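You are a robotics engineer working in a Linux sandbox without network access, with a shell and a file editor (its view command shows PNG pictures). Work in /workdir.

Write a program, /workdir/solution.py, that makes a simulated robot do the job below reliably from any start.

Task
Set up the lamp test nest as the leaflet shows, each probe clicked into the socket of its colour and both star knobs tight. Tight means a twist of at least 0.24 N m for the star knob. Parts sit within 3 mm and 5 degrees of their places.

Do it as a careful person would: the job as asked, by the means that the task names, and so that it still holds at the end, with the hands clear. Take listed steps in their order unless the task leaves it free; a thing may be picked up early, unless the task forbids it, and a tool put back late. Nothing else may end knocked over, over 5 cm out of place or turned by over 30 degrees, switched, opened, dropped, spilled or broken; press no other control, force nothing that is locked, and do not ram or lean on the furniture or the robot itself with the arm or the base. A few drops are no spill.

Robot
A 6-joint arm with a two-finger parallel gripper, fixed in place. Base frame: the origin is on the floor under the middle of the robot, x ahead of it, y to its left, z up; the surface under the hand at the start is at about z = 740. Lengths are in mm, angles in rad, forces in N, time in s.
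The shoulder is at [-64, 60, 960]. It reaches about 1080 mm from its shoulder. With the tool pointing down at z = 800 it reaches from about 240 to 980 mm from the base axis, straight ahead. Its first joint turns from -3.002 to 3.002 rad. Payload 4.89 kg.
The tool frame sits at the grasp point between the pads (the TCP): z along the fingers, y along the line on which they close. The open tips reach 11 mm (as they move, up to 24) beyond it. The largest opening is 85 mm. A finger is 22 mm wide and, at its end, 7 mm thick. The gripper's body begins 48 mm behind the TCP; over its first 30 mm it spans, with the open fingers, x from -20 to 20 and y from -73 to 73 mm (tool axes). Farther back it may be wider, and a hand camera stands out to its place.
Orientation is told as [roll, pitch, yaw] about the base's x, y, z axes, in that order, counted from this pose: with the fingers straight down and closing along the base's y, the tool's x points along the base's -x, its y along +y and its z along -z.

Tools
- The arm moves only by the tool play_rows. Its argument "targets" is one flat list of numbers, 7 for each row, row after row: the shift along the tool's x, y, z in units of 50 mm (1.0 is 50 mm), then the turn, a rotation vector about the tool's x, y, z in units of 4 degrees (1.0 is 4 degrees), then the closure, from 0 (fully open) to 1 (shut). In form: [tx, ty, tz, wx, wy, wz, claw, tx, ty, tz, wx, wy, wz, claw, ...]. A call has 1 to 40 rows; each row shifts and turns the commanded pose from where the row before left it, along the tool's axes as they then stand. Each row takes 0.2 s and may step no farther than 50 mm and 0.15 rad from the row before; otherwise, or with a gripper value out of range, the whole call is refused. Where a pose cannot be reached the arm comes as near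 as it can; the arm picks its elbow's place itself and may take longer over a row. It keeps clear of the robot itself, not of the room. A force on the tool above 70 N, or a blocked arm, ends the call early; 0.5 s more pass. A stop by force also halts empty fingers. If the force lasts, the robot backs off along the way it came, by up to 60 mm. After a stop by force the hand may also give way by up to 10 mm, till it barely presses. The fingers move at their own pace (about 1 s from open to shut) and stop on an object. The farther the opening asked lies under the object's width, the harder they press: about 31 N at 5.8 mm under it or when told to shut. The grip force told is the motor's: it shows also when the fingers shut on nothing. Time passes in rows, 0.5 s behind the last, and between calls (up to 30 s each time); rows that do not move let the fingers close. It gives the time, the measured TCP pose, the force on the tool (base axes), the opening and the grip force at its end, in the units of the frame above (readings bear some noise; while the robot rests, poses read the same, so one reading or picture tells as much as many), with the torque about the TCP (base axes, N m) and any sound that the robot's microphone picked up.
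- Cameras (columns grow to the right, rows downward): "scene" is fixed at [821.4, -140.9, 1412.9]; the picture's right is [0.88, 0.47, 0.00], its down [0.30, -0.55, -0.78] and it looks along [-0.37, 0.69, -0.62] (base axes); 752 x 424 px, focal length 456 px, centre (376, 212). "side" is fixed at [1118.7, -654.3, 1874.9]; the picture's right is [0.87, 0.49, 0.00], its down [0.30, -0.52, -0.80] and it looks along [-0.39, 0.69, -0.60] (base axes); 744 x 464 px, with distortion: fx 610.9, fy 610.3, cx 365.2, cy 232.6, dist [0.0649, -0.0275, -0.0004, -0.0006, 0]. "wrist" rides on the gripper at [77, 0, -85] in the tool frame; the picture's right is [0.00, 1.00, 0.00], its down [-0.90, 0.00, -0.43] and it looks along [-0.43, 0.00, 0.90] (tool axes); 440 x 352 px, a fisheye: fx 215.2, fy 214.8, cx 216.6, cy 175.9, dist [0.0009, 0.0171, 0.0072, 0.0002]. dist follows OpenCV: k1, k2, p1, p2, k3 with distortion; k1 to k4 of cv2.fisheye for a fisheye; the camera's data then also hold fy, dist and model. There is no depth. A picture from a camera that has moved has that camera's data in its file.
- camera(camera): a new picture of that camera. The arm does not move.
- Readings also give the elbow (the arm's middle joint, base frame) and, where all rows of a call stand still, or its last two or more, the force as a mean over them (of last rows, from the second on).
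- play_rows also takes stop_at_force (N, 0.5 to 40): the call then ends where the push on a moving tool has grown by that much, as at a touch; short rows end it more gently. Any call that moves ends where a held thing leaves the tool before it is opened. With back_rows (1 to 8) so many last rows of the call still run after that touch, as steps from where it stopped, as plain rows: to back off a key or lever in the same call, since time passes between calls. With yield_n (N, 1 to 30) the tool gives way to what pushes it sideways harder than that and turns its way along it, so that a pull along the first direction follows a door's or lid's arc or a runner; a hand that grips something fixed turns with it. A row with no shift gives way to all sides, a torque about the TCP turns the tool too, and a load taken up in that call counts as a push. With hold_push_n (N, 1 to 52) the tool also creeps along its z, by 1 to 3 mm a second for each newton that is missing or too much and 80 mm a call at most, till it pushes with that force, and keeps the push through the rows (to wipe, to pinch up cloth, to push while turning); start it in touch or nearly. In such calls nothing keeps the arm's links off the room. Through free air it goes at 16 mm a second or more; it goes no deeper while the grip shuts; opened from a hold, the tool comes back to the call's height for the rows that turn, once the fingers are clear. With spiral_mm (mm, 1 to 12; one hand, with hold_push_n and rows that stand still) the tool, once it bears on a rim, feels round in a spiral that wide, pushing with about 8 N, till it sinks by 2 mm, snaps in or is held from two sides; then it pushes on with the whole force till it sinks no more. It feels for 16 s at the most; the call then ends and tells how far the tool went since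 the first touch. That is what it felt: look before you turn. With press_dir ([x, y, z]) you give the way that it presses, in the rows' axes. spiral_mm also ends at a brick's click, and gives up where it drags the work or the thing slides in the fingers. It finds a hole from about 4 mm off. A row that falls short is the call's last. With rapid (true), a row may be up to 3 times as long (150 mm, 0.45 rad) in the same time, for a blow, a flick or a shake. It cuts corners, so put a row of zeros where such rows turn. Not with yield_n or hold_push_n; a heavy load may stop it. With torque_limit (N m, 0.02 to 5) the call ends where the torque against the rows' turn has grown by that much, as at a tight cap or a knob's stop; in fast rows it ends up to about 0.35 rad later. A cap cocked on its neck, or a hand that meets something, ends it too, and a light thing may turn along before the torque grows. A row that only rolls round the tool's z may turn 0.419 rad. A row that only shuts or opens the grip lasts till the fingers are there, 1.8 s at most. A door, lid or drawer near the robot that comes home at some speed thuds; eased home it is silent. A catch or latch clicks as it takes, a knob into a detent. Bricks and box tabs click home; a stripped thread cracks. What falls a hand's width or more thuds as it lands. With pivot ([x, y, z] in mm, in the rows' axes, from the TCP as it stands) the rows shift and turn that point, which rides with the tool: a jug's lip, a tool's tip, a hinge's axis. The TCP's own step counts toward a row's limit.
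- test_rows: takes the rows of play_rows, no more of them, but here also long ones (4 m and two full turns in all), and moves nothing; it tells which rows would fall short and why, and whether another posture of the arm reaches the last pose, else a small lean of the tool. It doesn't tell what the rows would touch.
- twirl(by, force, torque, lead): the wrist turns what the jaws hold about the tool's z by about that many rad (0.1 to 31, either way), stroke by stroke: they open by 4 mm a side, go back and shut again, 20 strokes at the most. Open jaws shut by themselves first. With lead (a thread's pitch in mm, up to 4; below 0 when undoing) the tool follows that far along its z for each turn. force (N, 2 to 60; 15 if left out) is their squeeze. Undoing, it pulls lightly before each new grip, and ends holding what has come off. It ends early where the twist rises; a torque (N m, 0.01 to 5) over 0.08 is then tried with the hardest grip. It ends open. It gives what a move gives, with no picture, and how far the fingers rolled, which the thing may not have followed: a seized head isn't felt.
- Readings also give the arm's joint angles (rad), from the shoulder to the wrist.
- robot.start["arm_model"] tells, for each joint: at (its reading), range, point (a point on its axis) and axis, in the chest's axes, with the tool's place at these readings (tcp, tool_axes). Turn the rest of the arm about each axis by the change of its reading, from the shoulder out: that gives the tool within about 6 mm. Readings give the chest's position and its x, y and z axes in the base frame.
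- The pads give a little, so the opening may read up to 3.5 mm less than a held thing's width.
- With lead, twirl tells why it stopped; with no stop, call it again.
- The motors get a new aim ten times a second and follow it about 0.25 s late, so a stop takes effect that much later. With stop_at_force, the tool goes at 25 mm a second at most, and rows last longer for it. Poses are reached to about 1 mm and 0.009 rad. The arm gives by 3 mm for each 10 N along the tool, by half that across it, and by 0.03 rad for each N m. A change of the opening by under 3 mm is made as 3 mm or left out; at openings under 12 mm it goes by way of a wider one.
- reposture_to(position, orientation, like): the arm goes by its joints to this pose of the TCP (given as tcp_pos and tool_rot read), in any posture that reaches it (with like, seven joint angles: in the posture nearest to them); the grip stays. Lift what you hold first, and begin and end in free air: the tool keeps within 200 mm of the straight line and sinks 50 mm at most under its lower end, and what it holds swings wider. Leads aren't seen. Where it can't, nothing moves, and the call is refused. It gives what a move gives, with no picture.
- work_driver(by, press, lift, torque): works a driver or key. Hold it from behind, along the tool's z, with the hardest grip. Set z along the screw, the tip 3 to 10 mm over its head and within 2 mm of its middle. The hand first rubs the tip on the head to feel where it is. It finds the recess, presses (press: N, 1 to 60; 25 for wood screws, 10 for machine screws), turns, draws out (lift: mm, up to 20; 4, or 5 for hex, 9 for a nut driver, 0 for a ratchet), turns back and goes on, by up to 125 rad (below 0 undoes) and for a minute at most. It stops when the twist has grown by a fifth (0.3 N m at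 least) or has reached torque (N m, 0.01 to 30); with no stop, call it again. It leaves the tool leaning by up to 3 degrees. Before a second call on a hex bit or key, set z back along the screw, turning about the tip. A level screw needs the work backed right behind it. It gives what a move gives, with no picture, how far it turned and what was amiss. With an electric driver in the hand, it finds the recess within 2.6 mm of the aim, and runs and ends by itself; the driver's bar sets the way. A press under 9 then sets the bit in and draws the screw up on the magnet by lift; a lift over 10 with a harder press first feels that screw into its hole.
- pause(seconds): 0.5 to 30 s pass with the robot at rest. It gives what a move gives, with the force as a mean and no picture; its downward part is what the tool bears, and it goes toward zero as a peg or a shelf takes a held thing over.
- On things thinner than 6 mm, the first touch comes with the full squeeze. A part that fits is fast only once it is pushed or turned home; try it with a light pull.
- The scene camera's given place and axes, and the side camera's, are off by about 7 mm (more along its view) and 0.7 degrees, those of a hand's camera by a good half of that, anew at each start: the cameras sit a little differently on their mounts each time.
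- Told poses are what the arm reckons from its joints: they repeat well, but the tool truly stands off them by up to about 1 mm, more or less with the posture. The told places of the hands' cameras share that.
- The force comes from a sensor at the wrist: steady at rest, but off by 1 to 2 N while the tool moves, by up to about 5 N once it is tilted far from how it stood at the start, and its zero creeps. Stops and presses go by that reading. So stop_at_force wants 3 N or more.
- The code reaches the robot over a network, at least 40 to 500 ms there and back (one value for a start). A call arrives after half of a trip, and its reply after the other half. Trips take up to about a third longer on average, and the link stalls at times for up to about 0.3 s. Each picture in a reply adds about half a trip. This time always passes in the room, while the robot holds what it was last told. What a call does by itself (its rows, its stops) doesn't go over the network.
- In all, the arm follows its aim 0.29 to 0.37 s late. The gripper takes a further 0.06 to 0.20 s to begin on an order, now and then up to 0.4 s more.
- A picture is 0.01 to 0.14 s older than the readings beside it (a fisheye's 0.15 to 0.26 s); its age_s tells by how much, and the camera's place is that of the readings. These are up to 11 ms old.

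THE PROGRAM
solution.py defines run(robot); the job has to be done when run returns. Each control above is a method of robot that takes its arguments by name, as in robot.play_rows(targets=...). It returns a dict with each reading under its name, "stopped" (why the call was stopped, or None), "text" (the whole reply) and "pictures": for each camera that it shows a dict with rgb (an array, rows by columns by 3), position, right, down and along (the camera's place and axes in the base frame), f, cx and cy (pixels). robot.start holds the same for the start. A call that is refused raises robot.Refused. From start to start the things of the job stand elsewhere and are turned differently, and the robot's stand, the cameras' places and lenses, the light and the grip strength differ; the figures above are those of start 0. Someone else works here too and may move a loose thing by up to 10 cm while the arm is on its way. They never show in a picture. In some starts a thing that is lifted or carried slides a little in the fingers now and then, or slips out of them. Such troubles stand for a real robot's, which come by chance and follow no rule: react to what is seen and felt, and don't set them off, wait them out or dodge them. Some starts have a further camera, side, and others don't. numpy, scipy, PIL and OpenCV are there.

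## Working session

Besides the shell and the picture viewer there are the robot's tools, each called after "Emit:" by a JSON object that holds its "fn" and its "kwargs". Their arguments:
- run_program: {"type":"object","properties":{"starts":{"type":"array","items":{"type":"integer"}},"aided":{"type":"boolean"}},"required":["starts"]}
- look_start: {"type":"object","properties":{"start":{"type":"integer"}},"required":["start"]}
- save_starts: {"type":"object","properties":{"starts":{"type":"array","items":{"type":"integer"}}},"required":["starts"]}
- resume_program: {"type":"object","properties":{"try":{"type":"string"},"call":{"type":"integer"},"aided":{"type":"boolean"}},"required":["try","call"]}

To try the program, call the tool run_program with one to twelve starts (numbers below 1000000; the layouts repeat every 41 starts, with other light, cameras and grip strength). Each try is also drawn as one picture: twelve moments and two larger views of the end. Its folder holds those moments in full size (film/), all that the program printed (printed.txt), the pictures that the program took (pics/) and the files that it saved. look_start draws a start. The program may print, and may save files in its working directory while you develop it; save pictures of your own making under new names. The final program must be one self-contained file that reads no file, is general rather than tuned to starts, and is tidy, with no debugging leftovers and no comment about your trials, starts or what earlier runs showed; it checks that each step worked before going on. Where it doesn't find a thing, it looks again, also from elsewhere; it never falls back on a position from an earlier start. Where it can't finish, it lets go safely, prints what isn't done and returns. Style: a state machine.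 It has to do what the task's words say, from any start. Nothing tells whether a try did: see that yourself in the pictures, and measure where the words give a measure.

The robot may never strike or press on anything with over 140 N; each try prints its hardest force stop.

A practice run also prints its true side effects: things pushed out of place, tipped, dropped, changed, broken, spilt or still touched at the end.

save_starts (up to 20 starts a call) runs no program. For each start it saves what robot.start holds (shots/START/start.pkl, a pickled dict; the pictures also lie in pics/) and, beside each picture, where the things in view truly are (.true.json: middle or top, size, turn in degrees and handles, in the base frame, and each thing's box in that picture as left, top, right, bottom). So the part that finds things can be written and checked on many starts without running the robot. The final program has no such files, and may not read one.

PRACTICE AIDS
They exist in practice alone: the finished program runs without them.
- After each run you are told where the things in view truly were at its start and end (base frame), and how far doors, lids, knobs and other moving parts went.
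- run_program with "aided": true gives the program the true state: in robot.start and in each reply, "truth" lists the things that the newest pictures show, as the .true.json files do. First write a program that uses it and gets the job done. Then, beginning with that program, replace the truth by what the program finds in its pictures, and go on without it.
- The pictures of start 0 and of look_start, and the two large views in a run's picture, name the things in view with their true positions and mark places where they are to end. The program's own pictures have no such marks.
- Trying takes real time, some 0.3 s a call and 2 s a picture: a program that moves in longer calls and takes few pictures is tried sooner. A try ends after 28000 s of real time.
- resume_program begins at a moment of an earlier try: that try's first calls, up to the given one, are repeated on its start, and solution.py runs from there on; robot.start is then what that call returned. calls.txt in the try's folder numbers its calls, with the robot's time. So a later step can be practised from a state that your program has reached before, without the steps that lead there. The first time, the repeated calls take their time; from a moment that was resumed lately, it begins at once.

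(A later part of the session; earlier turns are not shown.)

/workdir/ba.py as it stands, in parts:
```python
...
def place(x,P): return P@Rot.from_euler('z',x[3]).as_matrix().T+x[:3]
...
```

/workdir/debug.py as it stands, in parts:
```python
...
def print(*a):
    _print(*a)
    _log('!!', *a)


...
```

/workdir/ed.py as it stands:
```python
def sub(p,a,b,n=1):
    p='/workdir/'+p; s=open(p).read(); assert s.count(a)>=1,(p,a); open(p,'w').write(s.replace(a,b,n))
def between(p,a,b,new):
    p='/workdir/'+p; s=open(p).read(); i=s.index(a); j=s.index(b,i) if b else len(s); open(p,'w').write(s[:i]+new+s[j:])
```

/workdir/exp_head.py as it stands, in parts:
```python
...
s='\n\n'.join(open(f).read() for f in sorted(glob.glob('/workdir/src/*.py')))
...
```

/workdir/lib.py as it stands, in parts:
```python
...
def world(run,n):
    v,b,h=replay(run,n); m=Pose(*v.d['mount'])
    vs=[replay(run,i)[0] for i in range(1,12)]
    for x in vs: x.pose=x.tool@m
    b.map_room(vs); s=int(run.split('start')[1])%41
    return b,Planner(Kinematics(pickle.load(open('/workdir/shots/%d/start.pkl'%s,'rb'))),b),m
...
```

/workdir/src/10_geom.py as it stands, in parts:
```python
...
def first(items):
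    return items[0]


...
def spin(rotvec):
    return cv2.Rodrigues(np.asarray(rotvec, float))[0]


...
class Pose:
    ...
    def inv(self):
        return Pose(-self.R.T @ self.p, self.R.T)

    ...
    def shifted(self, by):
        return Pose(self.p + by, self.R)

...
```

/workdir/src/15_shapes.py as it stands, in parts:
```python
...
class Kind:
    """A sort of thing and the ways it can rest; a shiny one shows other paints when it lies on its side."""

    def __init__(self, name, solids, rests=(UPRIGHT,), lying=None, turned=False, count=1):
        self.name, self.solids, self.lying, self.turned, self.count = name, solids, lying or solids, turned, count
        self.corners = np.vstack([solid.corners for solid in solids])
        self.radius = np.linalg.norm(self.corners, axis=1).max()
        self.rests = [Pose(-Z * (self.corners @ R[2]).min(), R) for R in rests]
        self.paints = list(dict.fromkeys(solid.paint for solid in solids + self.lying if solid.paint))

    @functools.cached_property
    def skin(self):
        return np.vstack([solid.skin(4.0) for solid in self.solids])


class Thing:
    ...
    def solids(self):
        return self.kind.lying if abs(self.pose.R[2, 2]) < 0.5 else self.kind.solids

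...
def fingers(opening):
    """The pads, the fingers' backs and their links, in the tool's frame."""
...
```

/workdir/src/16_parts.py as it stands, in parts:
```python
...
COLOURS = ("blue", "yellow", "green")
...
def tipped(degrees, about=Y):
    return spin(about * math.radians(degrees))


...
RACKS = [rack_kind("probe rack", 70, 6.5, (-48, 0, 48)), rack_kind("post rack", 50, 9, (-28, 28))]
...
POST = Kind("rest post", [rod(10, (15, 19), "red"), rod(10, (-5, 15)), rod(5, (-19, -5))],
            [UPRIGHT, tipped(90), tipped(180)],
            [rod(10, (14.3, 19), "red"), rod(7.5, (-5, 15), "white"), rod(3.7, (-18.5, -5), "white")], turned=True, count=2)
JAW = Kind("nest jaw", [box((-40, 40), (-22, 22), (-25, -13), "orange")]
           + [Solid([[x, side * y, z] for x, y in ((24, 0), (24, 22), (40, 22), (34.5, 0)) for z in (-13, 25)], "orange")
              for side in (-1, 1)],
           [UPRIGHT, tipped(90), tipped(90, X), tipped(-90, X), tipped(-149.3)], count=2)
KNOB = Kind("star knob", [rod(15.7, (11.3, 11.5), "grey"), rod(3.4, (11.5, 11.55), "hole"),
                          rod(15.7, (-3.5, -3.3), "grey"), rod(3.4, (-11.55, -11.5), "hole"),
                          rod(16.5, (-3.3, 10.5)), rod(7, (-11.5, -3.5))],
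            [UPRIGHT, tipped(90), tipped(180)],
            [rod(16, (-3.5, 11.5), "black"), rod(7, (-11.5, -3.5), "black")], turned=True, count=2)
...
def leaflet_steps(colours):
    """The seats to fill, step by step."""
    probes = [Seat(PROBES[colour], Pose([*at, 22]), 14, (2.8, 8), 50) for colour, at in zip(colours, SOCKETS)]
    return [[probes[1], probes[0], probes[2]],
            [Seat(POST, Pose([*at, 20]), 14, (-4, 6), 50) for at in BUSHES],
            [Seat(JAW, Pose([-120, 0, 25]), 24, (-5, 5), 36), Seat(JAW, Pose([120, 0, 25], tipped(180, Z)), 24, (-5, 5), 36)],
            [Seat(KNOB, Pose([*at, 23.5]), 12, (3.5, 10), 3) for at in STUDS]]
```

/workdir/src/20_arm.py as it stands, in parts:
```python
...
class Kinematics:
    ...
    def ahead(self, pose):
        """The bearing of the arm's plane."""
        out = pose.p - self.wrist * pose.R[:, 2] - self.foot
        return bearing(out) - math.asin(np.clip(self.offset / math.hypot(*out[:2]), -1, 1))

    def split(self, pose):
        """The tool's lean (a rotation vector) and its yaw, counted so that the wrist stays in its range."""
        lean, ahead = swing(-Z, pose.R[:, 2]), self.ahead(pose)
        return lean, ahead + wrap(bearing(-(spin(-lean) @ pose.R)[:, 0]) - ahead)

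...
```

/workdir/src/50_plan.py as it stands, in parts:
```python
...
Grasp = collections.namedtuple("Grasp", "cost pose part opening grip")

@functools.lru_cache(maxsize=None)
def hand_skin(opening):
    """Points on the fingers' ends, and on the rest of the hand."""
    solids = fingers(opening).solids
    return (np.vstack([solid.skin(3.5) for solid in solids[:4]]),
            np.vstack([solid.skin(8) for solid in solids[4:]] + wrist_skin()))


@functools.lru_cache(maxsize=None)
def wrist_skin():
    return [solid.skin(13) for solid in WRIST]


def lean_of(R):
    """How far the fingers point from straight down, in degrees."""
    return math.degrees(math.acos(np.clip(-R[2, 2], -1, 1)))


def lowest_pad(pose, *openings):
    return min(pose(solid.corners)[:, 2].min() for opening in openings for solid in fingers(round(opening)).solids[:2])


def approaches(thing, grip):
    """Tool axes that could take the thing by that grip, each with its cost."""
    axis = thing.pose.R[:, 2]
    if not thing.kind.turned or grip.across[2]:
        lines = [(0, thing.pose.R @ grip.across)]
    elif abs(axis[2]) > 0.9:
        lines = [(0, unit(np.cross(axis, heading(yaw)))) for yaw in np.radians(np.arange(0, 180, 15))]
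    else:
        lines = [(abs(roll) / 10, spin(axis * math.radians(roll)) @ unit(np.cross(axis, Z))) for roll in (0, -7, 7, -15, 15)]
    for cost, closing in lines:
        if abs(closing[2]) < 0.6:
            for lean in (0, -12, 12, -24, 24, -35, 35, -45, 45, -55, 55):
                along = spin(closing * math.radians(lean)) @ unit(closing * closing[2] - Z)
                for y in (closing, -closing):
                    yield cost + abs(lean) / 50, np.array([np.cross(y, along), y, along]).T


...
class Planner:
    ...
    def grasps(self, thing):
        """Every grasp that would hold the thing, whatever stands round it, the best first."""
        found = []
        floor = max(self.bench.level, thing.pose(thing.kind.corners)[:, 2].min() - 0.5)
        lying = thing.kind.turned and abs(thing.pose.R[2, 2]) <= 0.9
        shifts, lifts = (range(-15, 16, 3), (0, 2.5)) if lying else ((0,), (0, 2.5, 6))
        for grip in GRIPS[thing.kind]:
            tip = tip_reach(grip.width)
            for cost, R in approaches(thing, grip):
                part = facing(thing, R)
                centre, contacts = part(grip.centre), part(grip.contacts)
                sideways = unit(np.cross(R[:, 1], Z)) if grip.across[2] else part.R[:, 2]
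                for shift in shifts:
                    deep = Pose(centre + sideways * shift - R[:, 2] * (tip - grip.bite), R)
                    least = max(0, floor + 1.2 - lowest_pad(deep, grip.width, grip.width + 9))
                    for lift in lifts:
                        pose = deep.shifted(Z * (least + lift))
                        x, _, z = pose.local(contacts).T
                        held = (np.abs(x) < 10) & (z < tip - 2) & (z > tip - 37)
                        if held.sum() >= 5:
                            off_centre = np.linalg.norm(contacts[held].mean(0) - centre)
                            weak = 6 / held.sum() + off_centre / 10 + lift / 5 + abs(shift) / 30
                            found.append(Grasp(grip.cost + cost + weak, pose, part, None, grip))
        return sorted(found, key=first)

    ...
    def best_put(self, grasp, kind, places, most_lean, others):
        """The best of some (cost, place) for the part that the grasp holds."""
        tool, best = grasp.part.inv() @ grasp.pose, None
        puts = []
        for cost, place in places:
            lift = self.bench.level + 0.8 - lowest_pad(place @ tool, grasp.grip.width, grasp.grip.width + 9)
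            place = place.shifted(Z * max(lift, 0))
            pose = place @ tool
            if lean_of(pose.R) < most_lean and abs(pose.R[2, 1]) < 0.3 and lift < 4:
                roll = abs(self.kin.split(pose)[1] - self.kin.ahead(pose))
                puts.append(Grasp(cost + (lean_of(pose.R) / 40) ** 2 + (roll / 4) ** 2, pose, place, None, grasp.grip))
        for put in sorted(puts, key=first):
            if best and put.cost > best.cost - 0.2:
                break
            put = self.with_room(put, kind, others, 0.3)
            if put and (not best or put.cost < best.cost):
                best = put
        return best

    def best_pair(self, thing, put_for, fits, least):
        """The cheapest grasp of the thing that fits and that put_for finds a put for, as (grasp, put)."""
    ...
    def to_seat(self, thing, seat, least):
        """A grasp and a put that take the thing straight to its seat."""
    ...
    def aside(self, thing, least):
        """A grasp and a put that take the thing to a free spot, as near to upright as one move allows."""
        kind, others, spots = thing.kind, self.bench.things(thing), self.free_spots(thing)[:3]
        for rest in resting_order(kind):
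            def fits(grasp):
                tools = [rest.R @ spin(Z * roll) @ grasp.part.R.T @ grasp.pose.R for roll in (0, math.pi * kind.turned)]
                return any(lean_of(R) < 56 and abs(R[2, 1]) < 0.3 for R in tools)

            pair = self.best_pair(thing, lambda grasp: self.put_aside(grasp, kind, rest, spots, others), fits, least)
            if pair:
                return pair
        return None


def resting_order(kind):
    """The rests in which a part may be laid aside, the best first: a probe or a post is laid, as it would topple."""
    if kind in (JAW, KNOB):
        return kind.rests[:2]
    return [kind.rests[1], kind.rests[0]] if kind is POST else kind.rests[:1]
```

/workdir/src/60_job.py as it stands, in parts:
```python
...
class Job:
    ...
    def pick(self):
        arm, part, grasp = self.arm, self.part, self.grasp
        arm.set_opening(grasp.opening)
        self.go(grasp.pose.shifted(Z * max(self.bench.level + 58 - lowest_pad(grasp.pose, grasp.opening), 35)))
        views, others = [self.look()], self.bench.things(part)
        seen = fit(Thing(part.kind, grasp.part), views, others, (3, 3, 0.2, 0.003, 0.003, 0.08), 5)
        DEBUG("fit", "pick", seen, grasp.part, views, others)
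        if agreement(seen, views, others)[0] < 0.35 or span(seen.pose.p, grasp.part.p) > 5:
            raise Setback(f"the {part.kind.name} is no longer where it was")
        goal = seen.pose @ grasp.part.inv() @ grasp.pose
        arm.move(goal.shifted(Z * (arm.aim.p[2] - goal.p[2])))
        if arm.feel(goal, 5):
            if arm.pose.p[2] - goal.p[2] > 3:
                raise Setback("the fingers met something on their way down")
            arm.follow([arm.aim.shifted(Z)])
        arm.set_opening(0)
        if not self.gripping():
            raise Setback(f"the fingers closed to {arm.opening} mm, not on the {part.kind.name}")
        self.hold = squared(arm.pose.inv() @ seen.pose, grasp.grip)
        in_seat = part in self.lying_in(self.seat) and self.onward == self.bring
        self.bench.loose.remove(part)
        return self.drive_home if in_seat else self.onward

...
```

View /workdir/v/a.png

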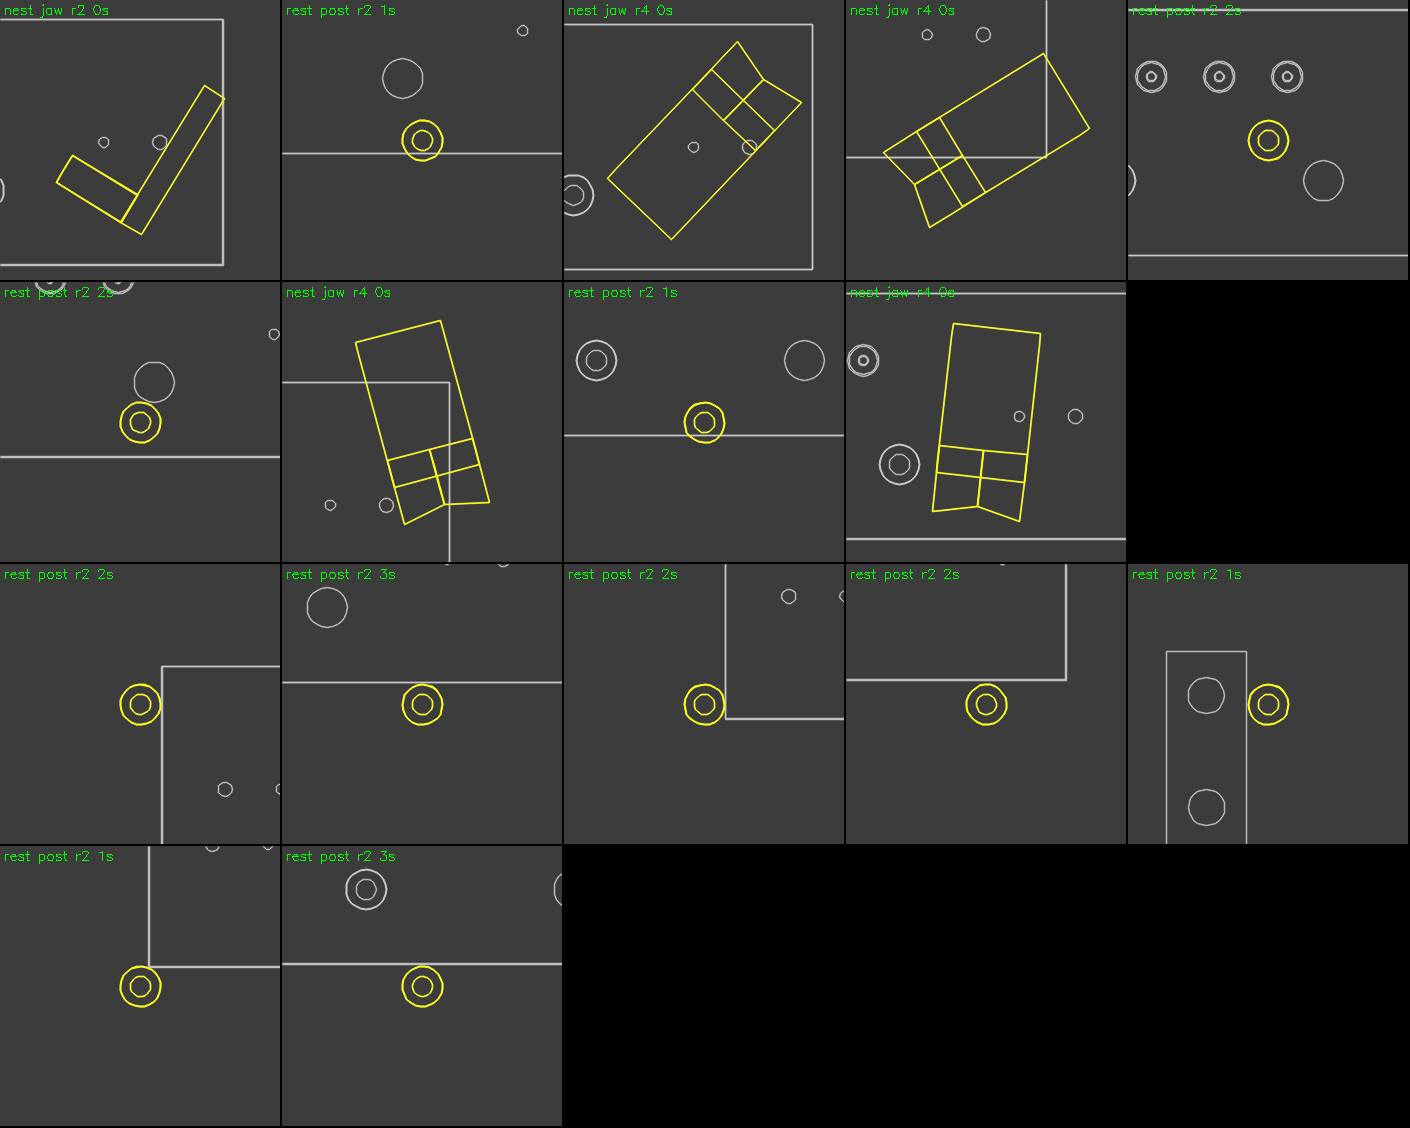

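```bash
cd /workdir; python3 - <<'E'
from ed import *
p='src/50_plan.py'
between(p,'def resting_order',None,'''def resting_order(kind):
    """The poses in which a part may be laid aside, the best first. A probe or a post is laid, as it could topple."""
    if kind is JAW:
        return [*kind.rests[:2], kind.rest(tipped(112)), *kind.rests[2:]]
    if kind is POST:
        return [kind.rests[1], kind.rests[0], kind.rests[2]]
    return kind.rests if kind is KNOB else kind.rests[:1]
''')
p='src/15_shapes.py'
sub(p,'self.rests = [Pose(-Z * (self.corners @ R[2]).min(), R) for R in rests]','self.rests = [self.rest(R) for R in rests]')
sub(p,'''    @functools.cached_property
    def skin''','''    def rest(self, R):
        """Its pose on the level z = 0 when turned so."""
        return Pose(-Z * (self.corners @ R[2]).min(), R)

    @functools.cached_property
    def skin''')
E
cat > mc2.py <<'E'
from lib import *
import sys,time
b,pl,m=world('016_start24',14); rng=np.random.default_rng(1)
b.loose=[t for t in b.loose if t.kind in RACKS]; P=b.plate.pose; steps=leaflet_steps(COLOURS)
def desc(g): return 'c%.1f lean%.0f o%.0f w%.0f'%(g.cost,lean_of(g.pose.R),g.opening,g.grip.width)
for si in (1,2,3):
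    seat=steps[si][-1]; kind=seat.kind
    b.seated=[Thing(s.kind,P@s.pose) for st in steps[:si+1] for s in st if s is not seat]
    for ri,rest in list(enumerate(kind.rests))[1:]:
      for yaw in (0.3,2.5):
        t=Thing(kind,Pose(P([100,-150,-16])+rest.p,spin(Z*yaw)@rest.R)); b.loose.append(t); out=[]; t0=time.time()
        for k in range(5):
            pair=pl.to_seat(t,seat,.8); how='seat'
            if not pair: pair=pl.aside(t,.8); how='aside'
            if not pair: out.append('NONE'); break
            t.pose=pair[1].part; out.append('%s %s > %s tilt %.0f'%(how,desc(pair[0]),desc(pair[1]),180-lean_of(t.pose.R)))
            if how=='seat': break
            if abs(180-lean_of(t.pose.R)-112)<1: t.pose=Pose([*t.pose.p[:2],b.level+40],t.pose.R@tipped(-22))
        print(kind.name,ri,'%.0fs'%(time.time()-t0),' | '.join(out)); b.loose.remove(t)
E
python3 mc2.py
```

```text
rest post 1 1s seat c2.2 lean55 o34 w20 > c0.8 lean35 o34 w20 tilt 0
rest post 1 1s seat c2.0 lean45 o34 w20 > c1.9 lean45 o34 w20 tilt 0
rest post 2 3s aside c0.5 lean0 o34 w20 > c0.0 lean0 o34 w20 tilt 180 | aside c0.6 lean0 o34 w20 > c0.0 lean0 o34 w20 tilt 180 | aside c0.6 lean0 o34 w20 > c0.0 lean0 o34 w20 tilt 180 | aside c0.6 lean0 o34 w20 > c0.0 lean0 o34 w20 tilt 180 | aside c0.6 lean0 o34 w20 > c0.0 lean0 o34 w20 tilt 180
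rest post 2 4s aside c0.5 lean0 o34 w20 > c0.0 lean0 o34 w20 tilt 180 | aside c0.6 lean0 o34 w20 > c0.0 lean0 o34 w20 tilt 180 | aside c0.6 lean0 o34 w20 > c0.0 lean0 o34 w20 tilt 180 | aside c0.6 lean0 o34 w20 > c0.0 lean0 o34 w20 tilt 180 | aside c0.6 lean0 o34 w20 > c0.0 lean0 o34 w20 tilt 180
nest jaw 1 0s seat c2.5 lean55 o58 w44 > c1.1 lean35 o58 w44 tilt 0
nest jaw 1 1s aside c1.8 lean45 o58 w44 > c1.3 lean45 o58 w44 tilt 0 | seat c1.1 lean0 o58 w44 > c0.3 lean0 o58 w44 tilt 0
nest jaw 2 0s seat c3.7 lean55 o28 w14 > c1.9 lean35 o28 w14 tilt 0
nest jaw 2 1s aside c4.2 lean45 o28 w14 > c1.9 lean45 o28 w14 tilt 0 | seat c1.1 lean0 o58 w44 > c0.3 lean0 o58 w44 tilt 0
nest jaw 3 2s aside c4.0 lean35 o28 w14 > c2.4 lean55 o28 w14 tilt 0 | seat c1.1 lean0 o58 w44 > c0.3 lean0 o58 w44 tilt 0
nest jaw 3 0s seat c3.7 lean55 o28 w14 > c2.3 lean35 o28 w14 tilt 0
nest jaw 4 0s aside c1.9 lean55 o58 w44 > c1.3 lean44 o58 w44 tilt 112 | seat c2.3 lean55 o58 w44 > c1.1 lean35 o58 w44 tilt 0
nest jaw 4 0s aside c1.6 lean45 o58 w44 > c2.2 lean54 o58 w44 tilt 112 | seat c2.4 lean55 o58 w44 > c1.1 lean35 o58 w44 tilt 0
star knob 1 1s aside c1.2 lean45 o48 w34 > c1.3 lean45 o48 w34 tilt 0 | seat c0.4 lean0 o48 w34 > c0.0 lean0 o48 w34 tilt 0
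star knob 1 1s aside c1.2 lean45 o48 w34 > c1.3 lean45 o48 w34 tilt 0 | seat c0.4 lean0 o48 w34 > c0.0 lean0 o48 w34 tilt 0
star knob 2 2s aside c1.5 lean35 o48 w34 > c2.3 lean55 o48 w34 tilt 90 | aside c1.2 lean45 o48 w34 > c1.3 lean45 o48 w34 tilt 0 | seat c0.4 lean0 o48 w34 > c0.0 lean0 o48 w34 tilt 0
star knob 2 1s aside c1.5 lean35 o48 w34 > c2.3 lean55 o48 w34 tilt 90 | aside c1.2 lean45 o48 w34 > c1.3 lean45 o48 w34 tilt 0 | seat c0.4 lean0 o48 w34 > c0.0 lean0 o48 w34 tilt 0
```

```bash
cd /workdir; python3 - <<'E'
from ed import *
p='src/50_plan.py'
sub(p,'shifts, lifts = (range(-15, 16, 3), (0, 2.5)) if lying else ((0,), (0, 2.5, 6))','shifts, backs = (range(-15, 16, 3), (0, 2.5)) if lying else ((0,), (0, 2.5, 6))')
sub(p,'''                    least = max(0, floor + 1.2 - lowest_pad(deep, grip.width, grip.width + 9))
                    for lift in lifts:
                        pose = deep.shifted(Z * (least + lift))''','''                    lift = max(0, floor + 1.2 - lowest_pad(deep, grip.width))
                    for back in backs:
                        pose = deep.shifted(Z * lift - R[:, 2] * back)''')
sub(p,'off_centre / 10 + lift / 5','off_centre / 10 + back / 5')
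between(p,'def lowest_pad','def approaches','''@functools.lru_cache(maxsize=None)
def pad_corners(width):
    return np.vstack([solid.corners for opening in (width, width + 9) for solid in fingers(round(opening)).solids[:2]])


def lowest_pad(pose, width):
    """How low the pads come while they close on that width."""
    return pose(pad_corners(width))[:, 2].min()


def lets_go(pose, width, level, most_lean):
    """Whether a hand in that pose can set a part down: leaning little, with level fingers that stay over the level."""
    return lean_of(pose.R) < most_lean and abs(pose.R[2, 1]) < 0.3 and lowest_pad(pose, width) > level - 3


''')
between(p,'''            lift = self.bench.level + 0.8''','''        for put in sorted(puts''','''            pose = place @ tool
            if lets_go(pose, grasp.grip.width, self.bench.level, most_lean):
                lift = Z * max(self.bench.level + 0.8 - lowest_pad(pose, grasp.grip.width), 0)
                roll = abs(self.kin.split(pose)[1] - self.kin.ahead(pose))
                cost += (lean_of(pose.R) / 40) ** 2 + (roll / 4) ** 2
                puts.append(Grasp(cost, pose.shifted(lift), place.shifted(lift), None, grasp.grip))
''')
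between(p,'''                tools = [rest.R @ spin''','''            pair = self.best_pair(thing, lambda grasp: self.put_aside''','''                tool = grasp.part.inv() @ grasp.pose
                return any(lets_go(rest @ Pose(np.zeros(3), spin(Z * roll)) @ tool, grasp.grip.width, 0, 56)
                           for roll in {0, math.pi * kind.turned})

''')
sub('src/60_job.py','lowest_pad(grasp.pose, grasp.opening)','lowest_pad(grasp.pose, grasp.grip.width)')
E
python3 mc2.py | cut -c1-200 | head -4;  rm v/plate.png v/mat.png; (timeout 550 python3 mc.py plate 2 110 & timeout 550 python3 mc.py mat 2 110; wait)
```

```text
rest post 1 2s seat c2.2 lean55 o34 w20 > c0.8 lean35 o34 w20 tilt 0
rest post 1 1s seat c2.0 lean45 o34 w20 > c1.9 lean45 o34 w20 tilt 0
rest post 2 3s aside c0.5 lean0 o34 w20 > c0.0 lean0 o34 w20 tilt 180 | aside c0.6 lean0 o34 w20 > c0.0 lean0 o34 w20 tilt 180 | aside c0.6 lean0 o34 w20 > c0.0 lean0 o34 w20 tilt 180 | aside c0.6 lea
rest post 2 3s aside c0.5 lean0 o34 w20 > c0.0 lean0 o34 w20 tilt 180 | aside c0.6 lean0 o34 w20 > c0.0 lean0 o34 w20 tilt 180 | aside c0.6 lean0 o34 w20 > c0.0 lean0 o34 w20 tilt 180 | aside c0.6 lea
plate [((' knob', 'ok'), 24), ((' knob', 'tight'), 1), ((' post', 'ok'), 24), (('probe', 'ok'), 32), (('t jaw', 'none'), 1), (('t jaw', 'ok'), 25), (('t jaw', 'tight'), 3)]
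mat [((' post', 'ok'), 58), ((' post', 'tight'), 2), (('probe', 'ok'), 44), (('probe', 'tight'), 6)]
```

```bash
cd /workdir; ls; wc -l src/*.py; cat build.py debug.py
```

```text
__pycache__
ba.py
build.py
cal.pkl
debug.py
e1.py
e2.py
e3.py
ed.py
exp_head.py
h1.py
h2.py
h3.py
h4.py
h5.py
h6.py
lib.py
lib0.py
m1.py
m2.py
m3.py
mc.py
mc2.py
old
pics
runs
shots
show.py
solution.py
src
start0
summ.py
t1.py
t2.py
t3.py
t4.py
t5.py
t6.py
t7.py
t8.py
t9.py
tr.py
v
x0.npy
   15 src/00_head.py
   76 src/10_geom.py
  120 src/15_shapes.py
   83 src/16_parts.py
  165 src/20_arm.py
  169 src/30_view.py
   89 src/35_fit.py
   50 src/40_plate.py
  177 src/45_bench.py
  290 src/50_plan.py
  383 src/60_job.py
 1617 total
import glob,sys
s='\n\n'.join(open(f).read() for f in sorted(glob.glob('/workdir/src/*.py')))
if 'final' in sys.argv: s=''.join(l for l in s.splitlines(True) if 'DEBUG(' not in l)
else: s+=open('/workdir/debug.py').read()
open('/workdir/solution.py','w').write(s); compile(s,'s','exec'); print(len(s.splitlines()),'lines')


# ---- development log
import pickle, time, sys
_D = dict(n=0, t=time.process_time(), w=time.time())
np.set_printoptions(suppress=True, precision=1, linewidth=200)
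_print = print


def print(*a):
    _print(*a)
    _log('!!', *a)


def _log(*a):
    with open('log.txt', 'a') as f:
        _print(*a, file=f)


def _bench(b):
    return dict(level=b.level, things=[(t.kind.name, t.pose.p, t.pose.R, t in b.seated) for t in b.things()])


def DEBUG(what, *a):
    if what == 'reply':
        r = a[0]
        if r['stopped'] or 'heard' in r or 'mean force' in r and abs(r['mean force'][2]) > 8:
            _log('     r', r['time'], r['tcp_pos'], 'F', r['force'], 'M', r['moment'], 'o', r['opening'], r['grasp_force'], (r['stopped'] or '')[:70], {k: r[k] for k in ('heard', 'the tool went since the first touch', 'fingers rolled') if k in r})
        _D['reply'] = r
    elif what == 'state':
        j = a[1]
        extra = ''
        if a[0] == 'pick':
            g, p = j.grasp, j.put
            extra = 'at %s tilt %.0f | grasp c%.1f lean %.0f o%.0f w%.0f | put c%.1f lean %.0f o%.0f %s' % (j.part.pose.p, 180 - lean_of(j.part.pose.R), g.cost, lean_of(g.pose.R), g.opening, g.grip.width, p.cost, lean_of(p.pose.R), p.opening, j.onward.__name__)
        _log('%s %s t=%.0f cpu=%.0f wall=%.0f' % (a[0].upper(), j.part.kind.name if j.part else '', _D['reply']['time'], time.process_time() - _D['t'], time.time() - _D['w']), extra)
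    elif what == 'picture':
        j = a[1]
        _D['n'] += 1
        _D['truth'] = a[0].get('truth')
        pickle.dump(dict(pic=a[0]['pictures']['wrist'], truth=_D['truth'], reply={k: v for k, v in j.arm.reply.items() if k not in ('pictures', 'arm_model')}, mount=(j.mount.p, j.mount.R), bench=_bench(j.bench), hold=j.hold and (j.part.kind.name, j.hold.p, j.hold.R)), open('v%03d.pkl' % _D['n'], 'wb'))
    elif what == 'fit':
        name, th, before, views, others = a
        _log('   fit %s %s #%d d=%s rot=%s agree %.2f vis %.2f' % (name, th.kind.name, _D['n'], th.pose.p - before.p, np.degrees(rotvec_of(th.pose.R @ before.R.T)), *agreement(th, views, others)))
        c = [t for t in _D['truth'] or [] if t['name'].replace(' test', '') == th.kind.name]
        if c and name in ('hand', 'pick'):
            t = min(c, key=lambda t: np.linalg.norm(t['centre'] - th.pose.p))
            A = level_axes(views[0].tool.R)
            _log('   truth', name, th.kind.name, 'true-expected', (t['centre'] - before.p) @ A, 'true-fit', (t['centre'] - th.pose.p) @ A, 'tilt', t['tilt'], 'fit %.1f exp %.1f' % (180 - lean_of(th.pose.R), 180 - lean_of(before.R)), 'yaw', t['yaw'], 'fit %.1f' % math.degrees(bearing(th.pose.R[:, 0])))
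    elif what == 'short':
        if abs(a[0] - _D.get('short', 99)) > .05:
            _log('   short %.1f' % a[0])
        _D['short'] = a[0]
    elif what == 'rated':
        if a[1]:
            _log('      rated #%d' % _D['n'], a[0], [(float(x), y) for x, y in sorted(a[1], reverse=True)[:4]])
    else:
        _log('  ', what, *a)
```

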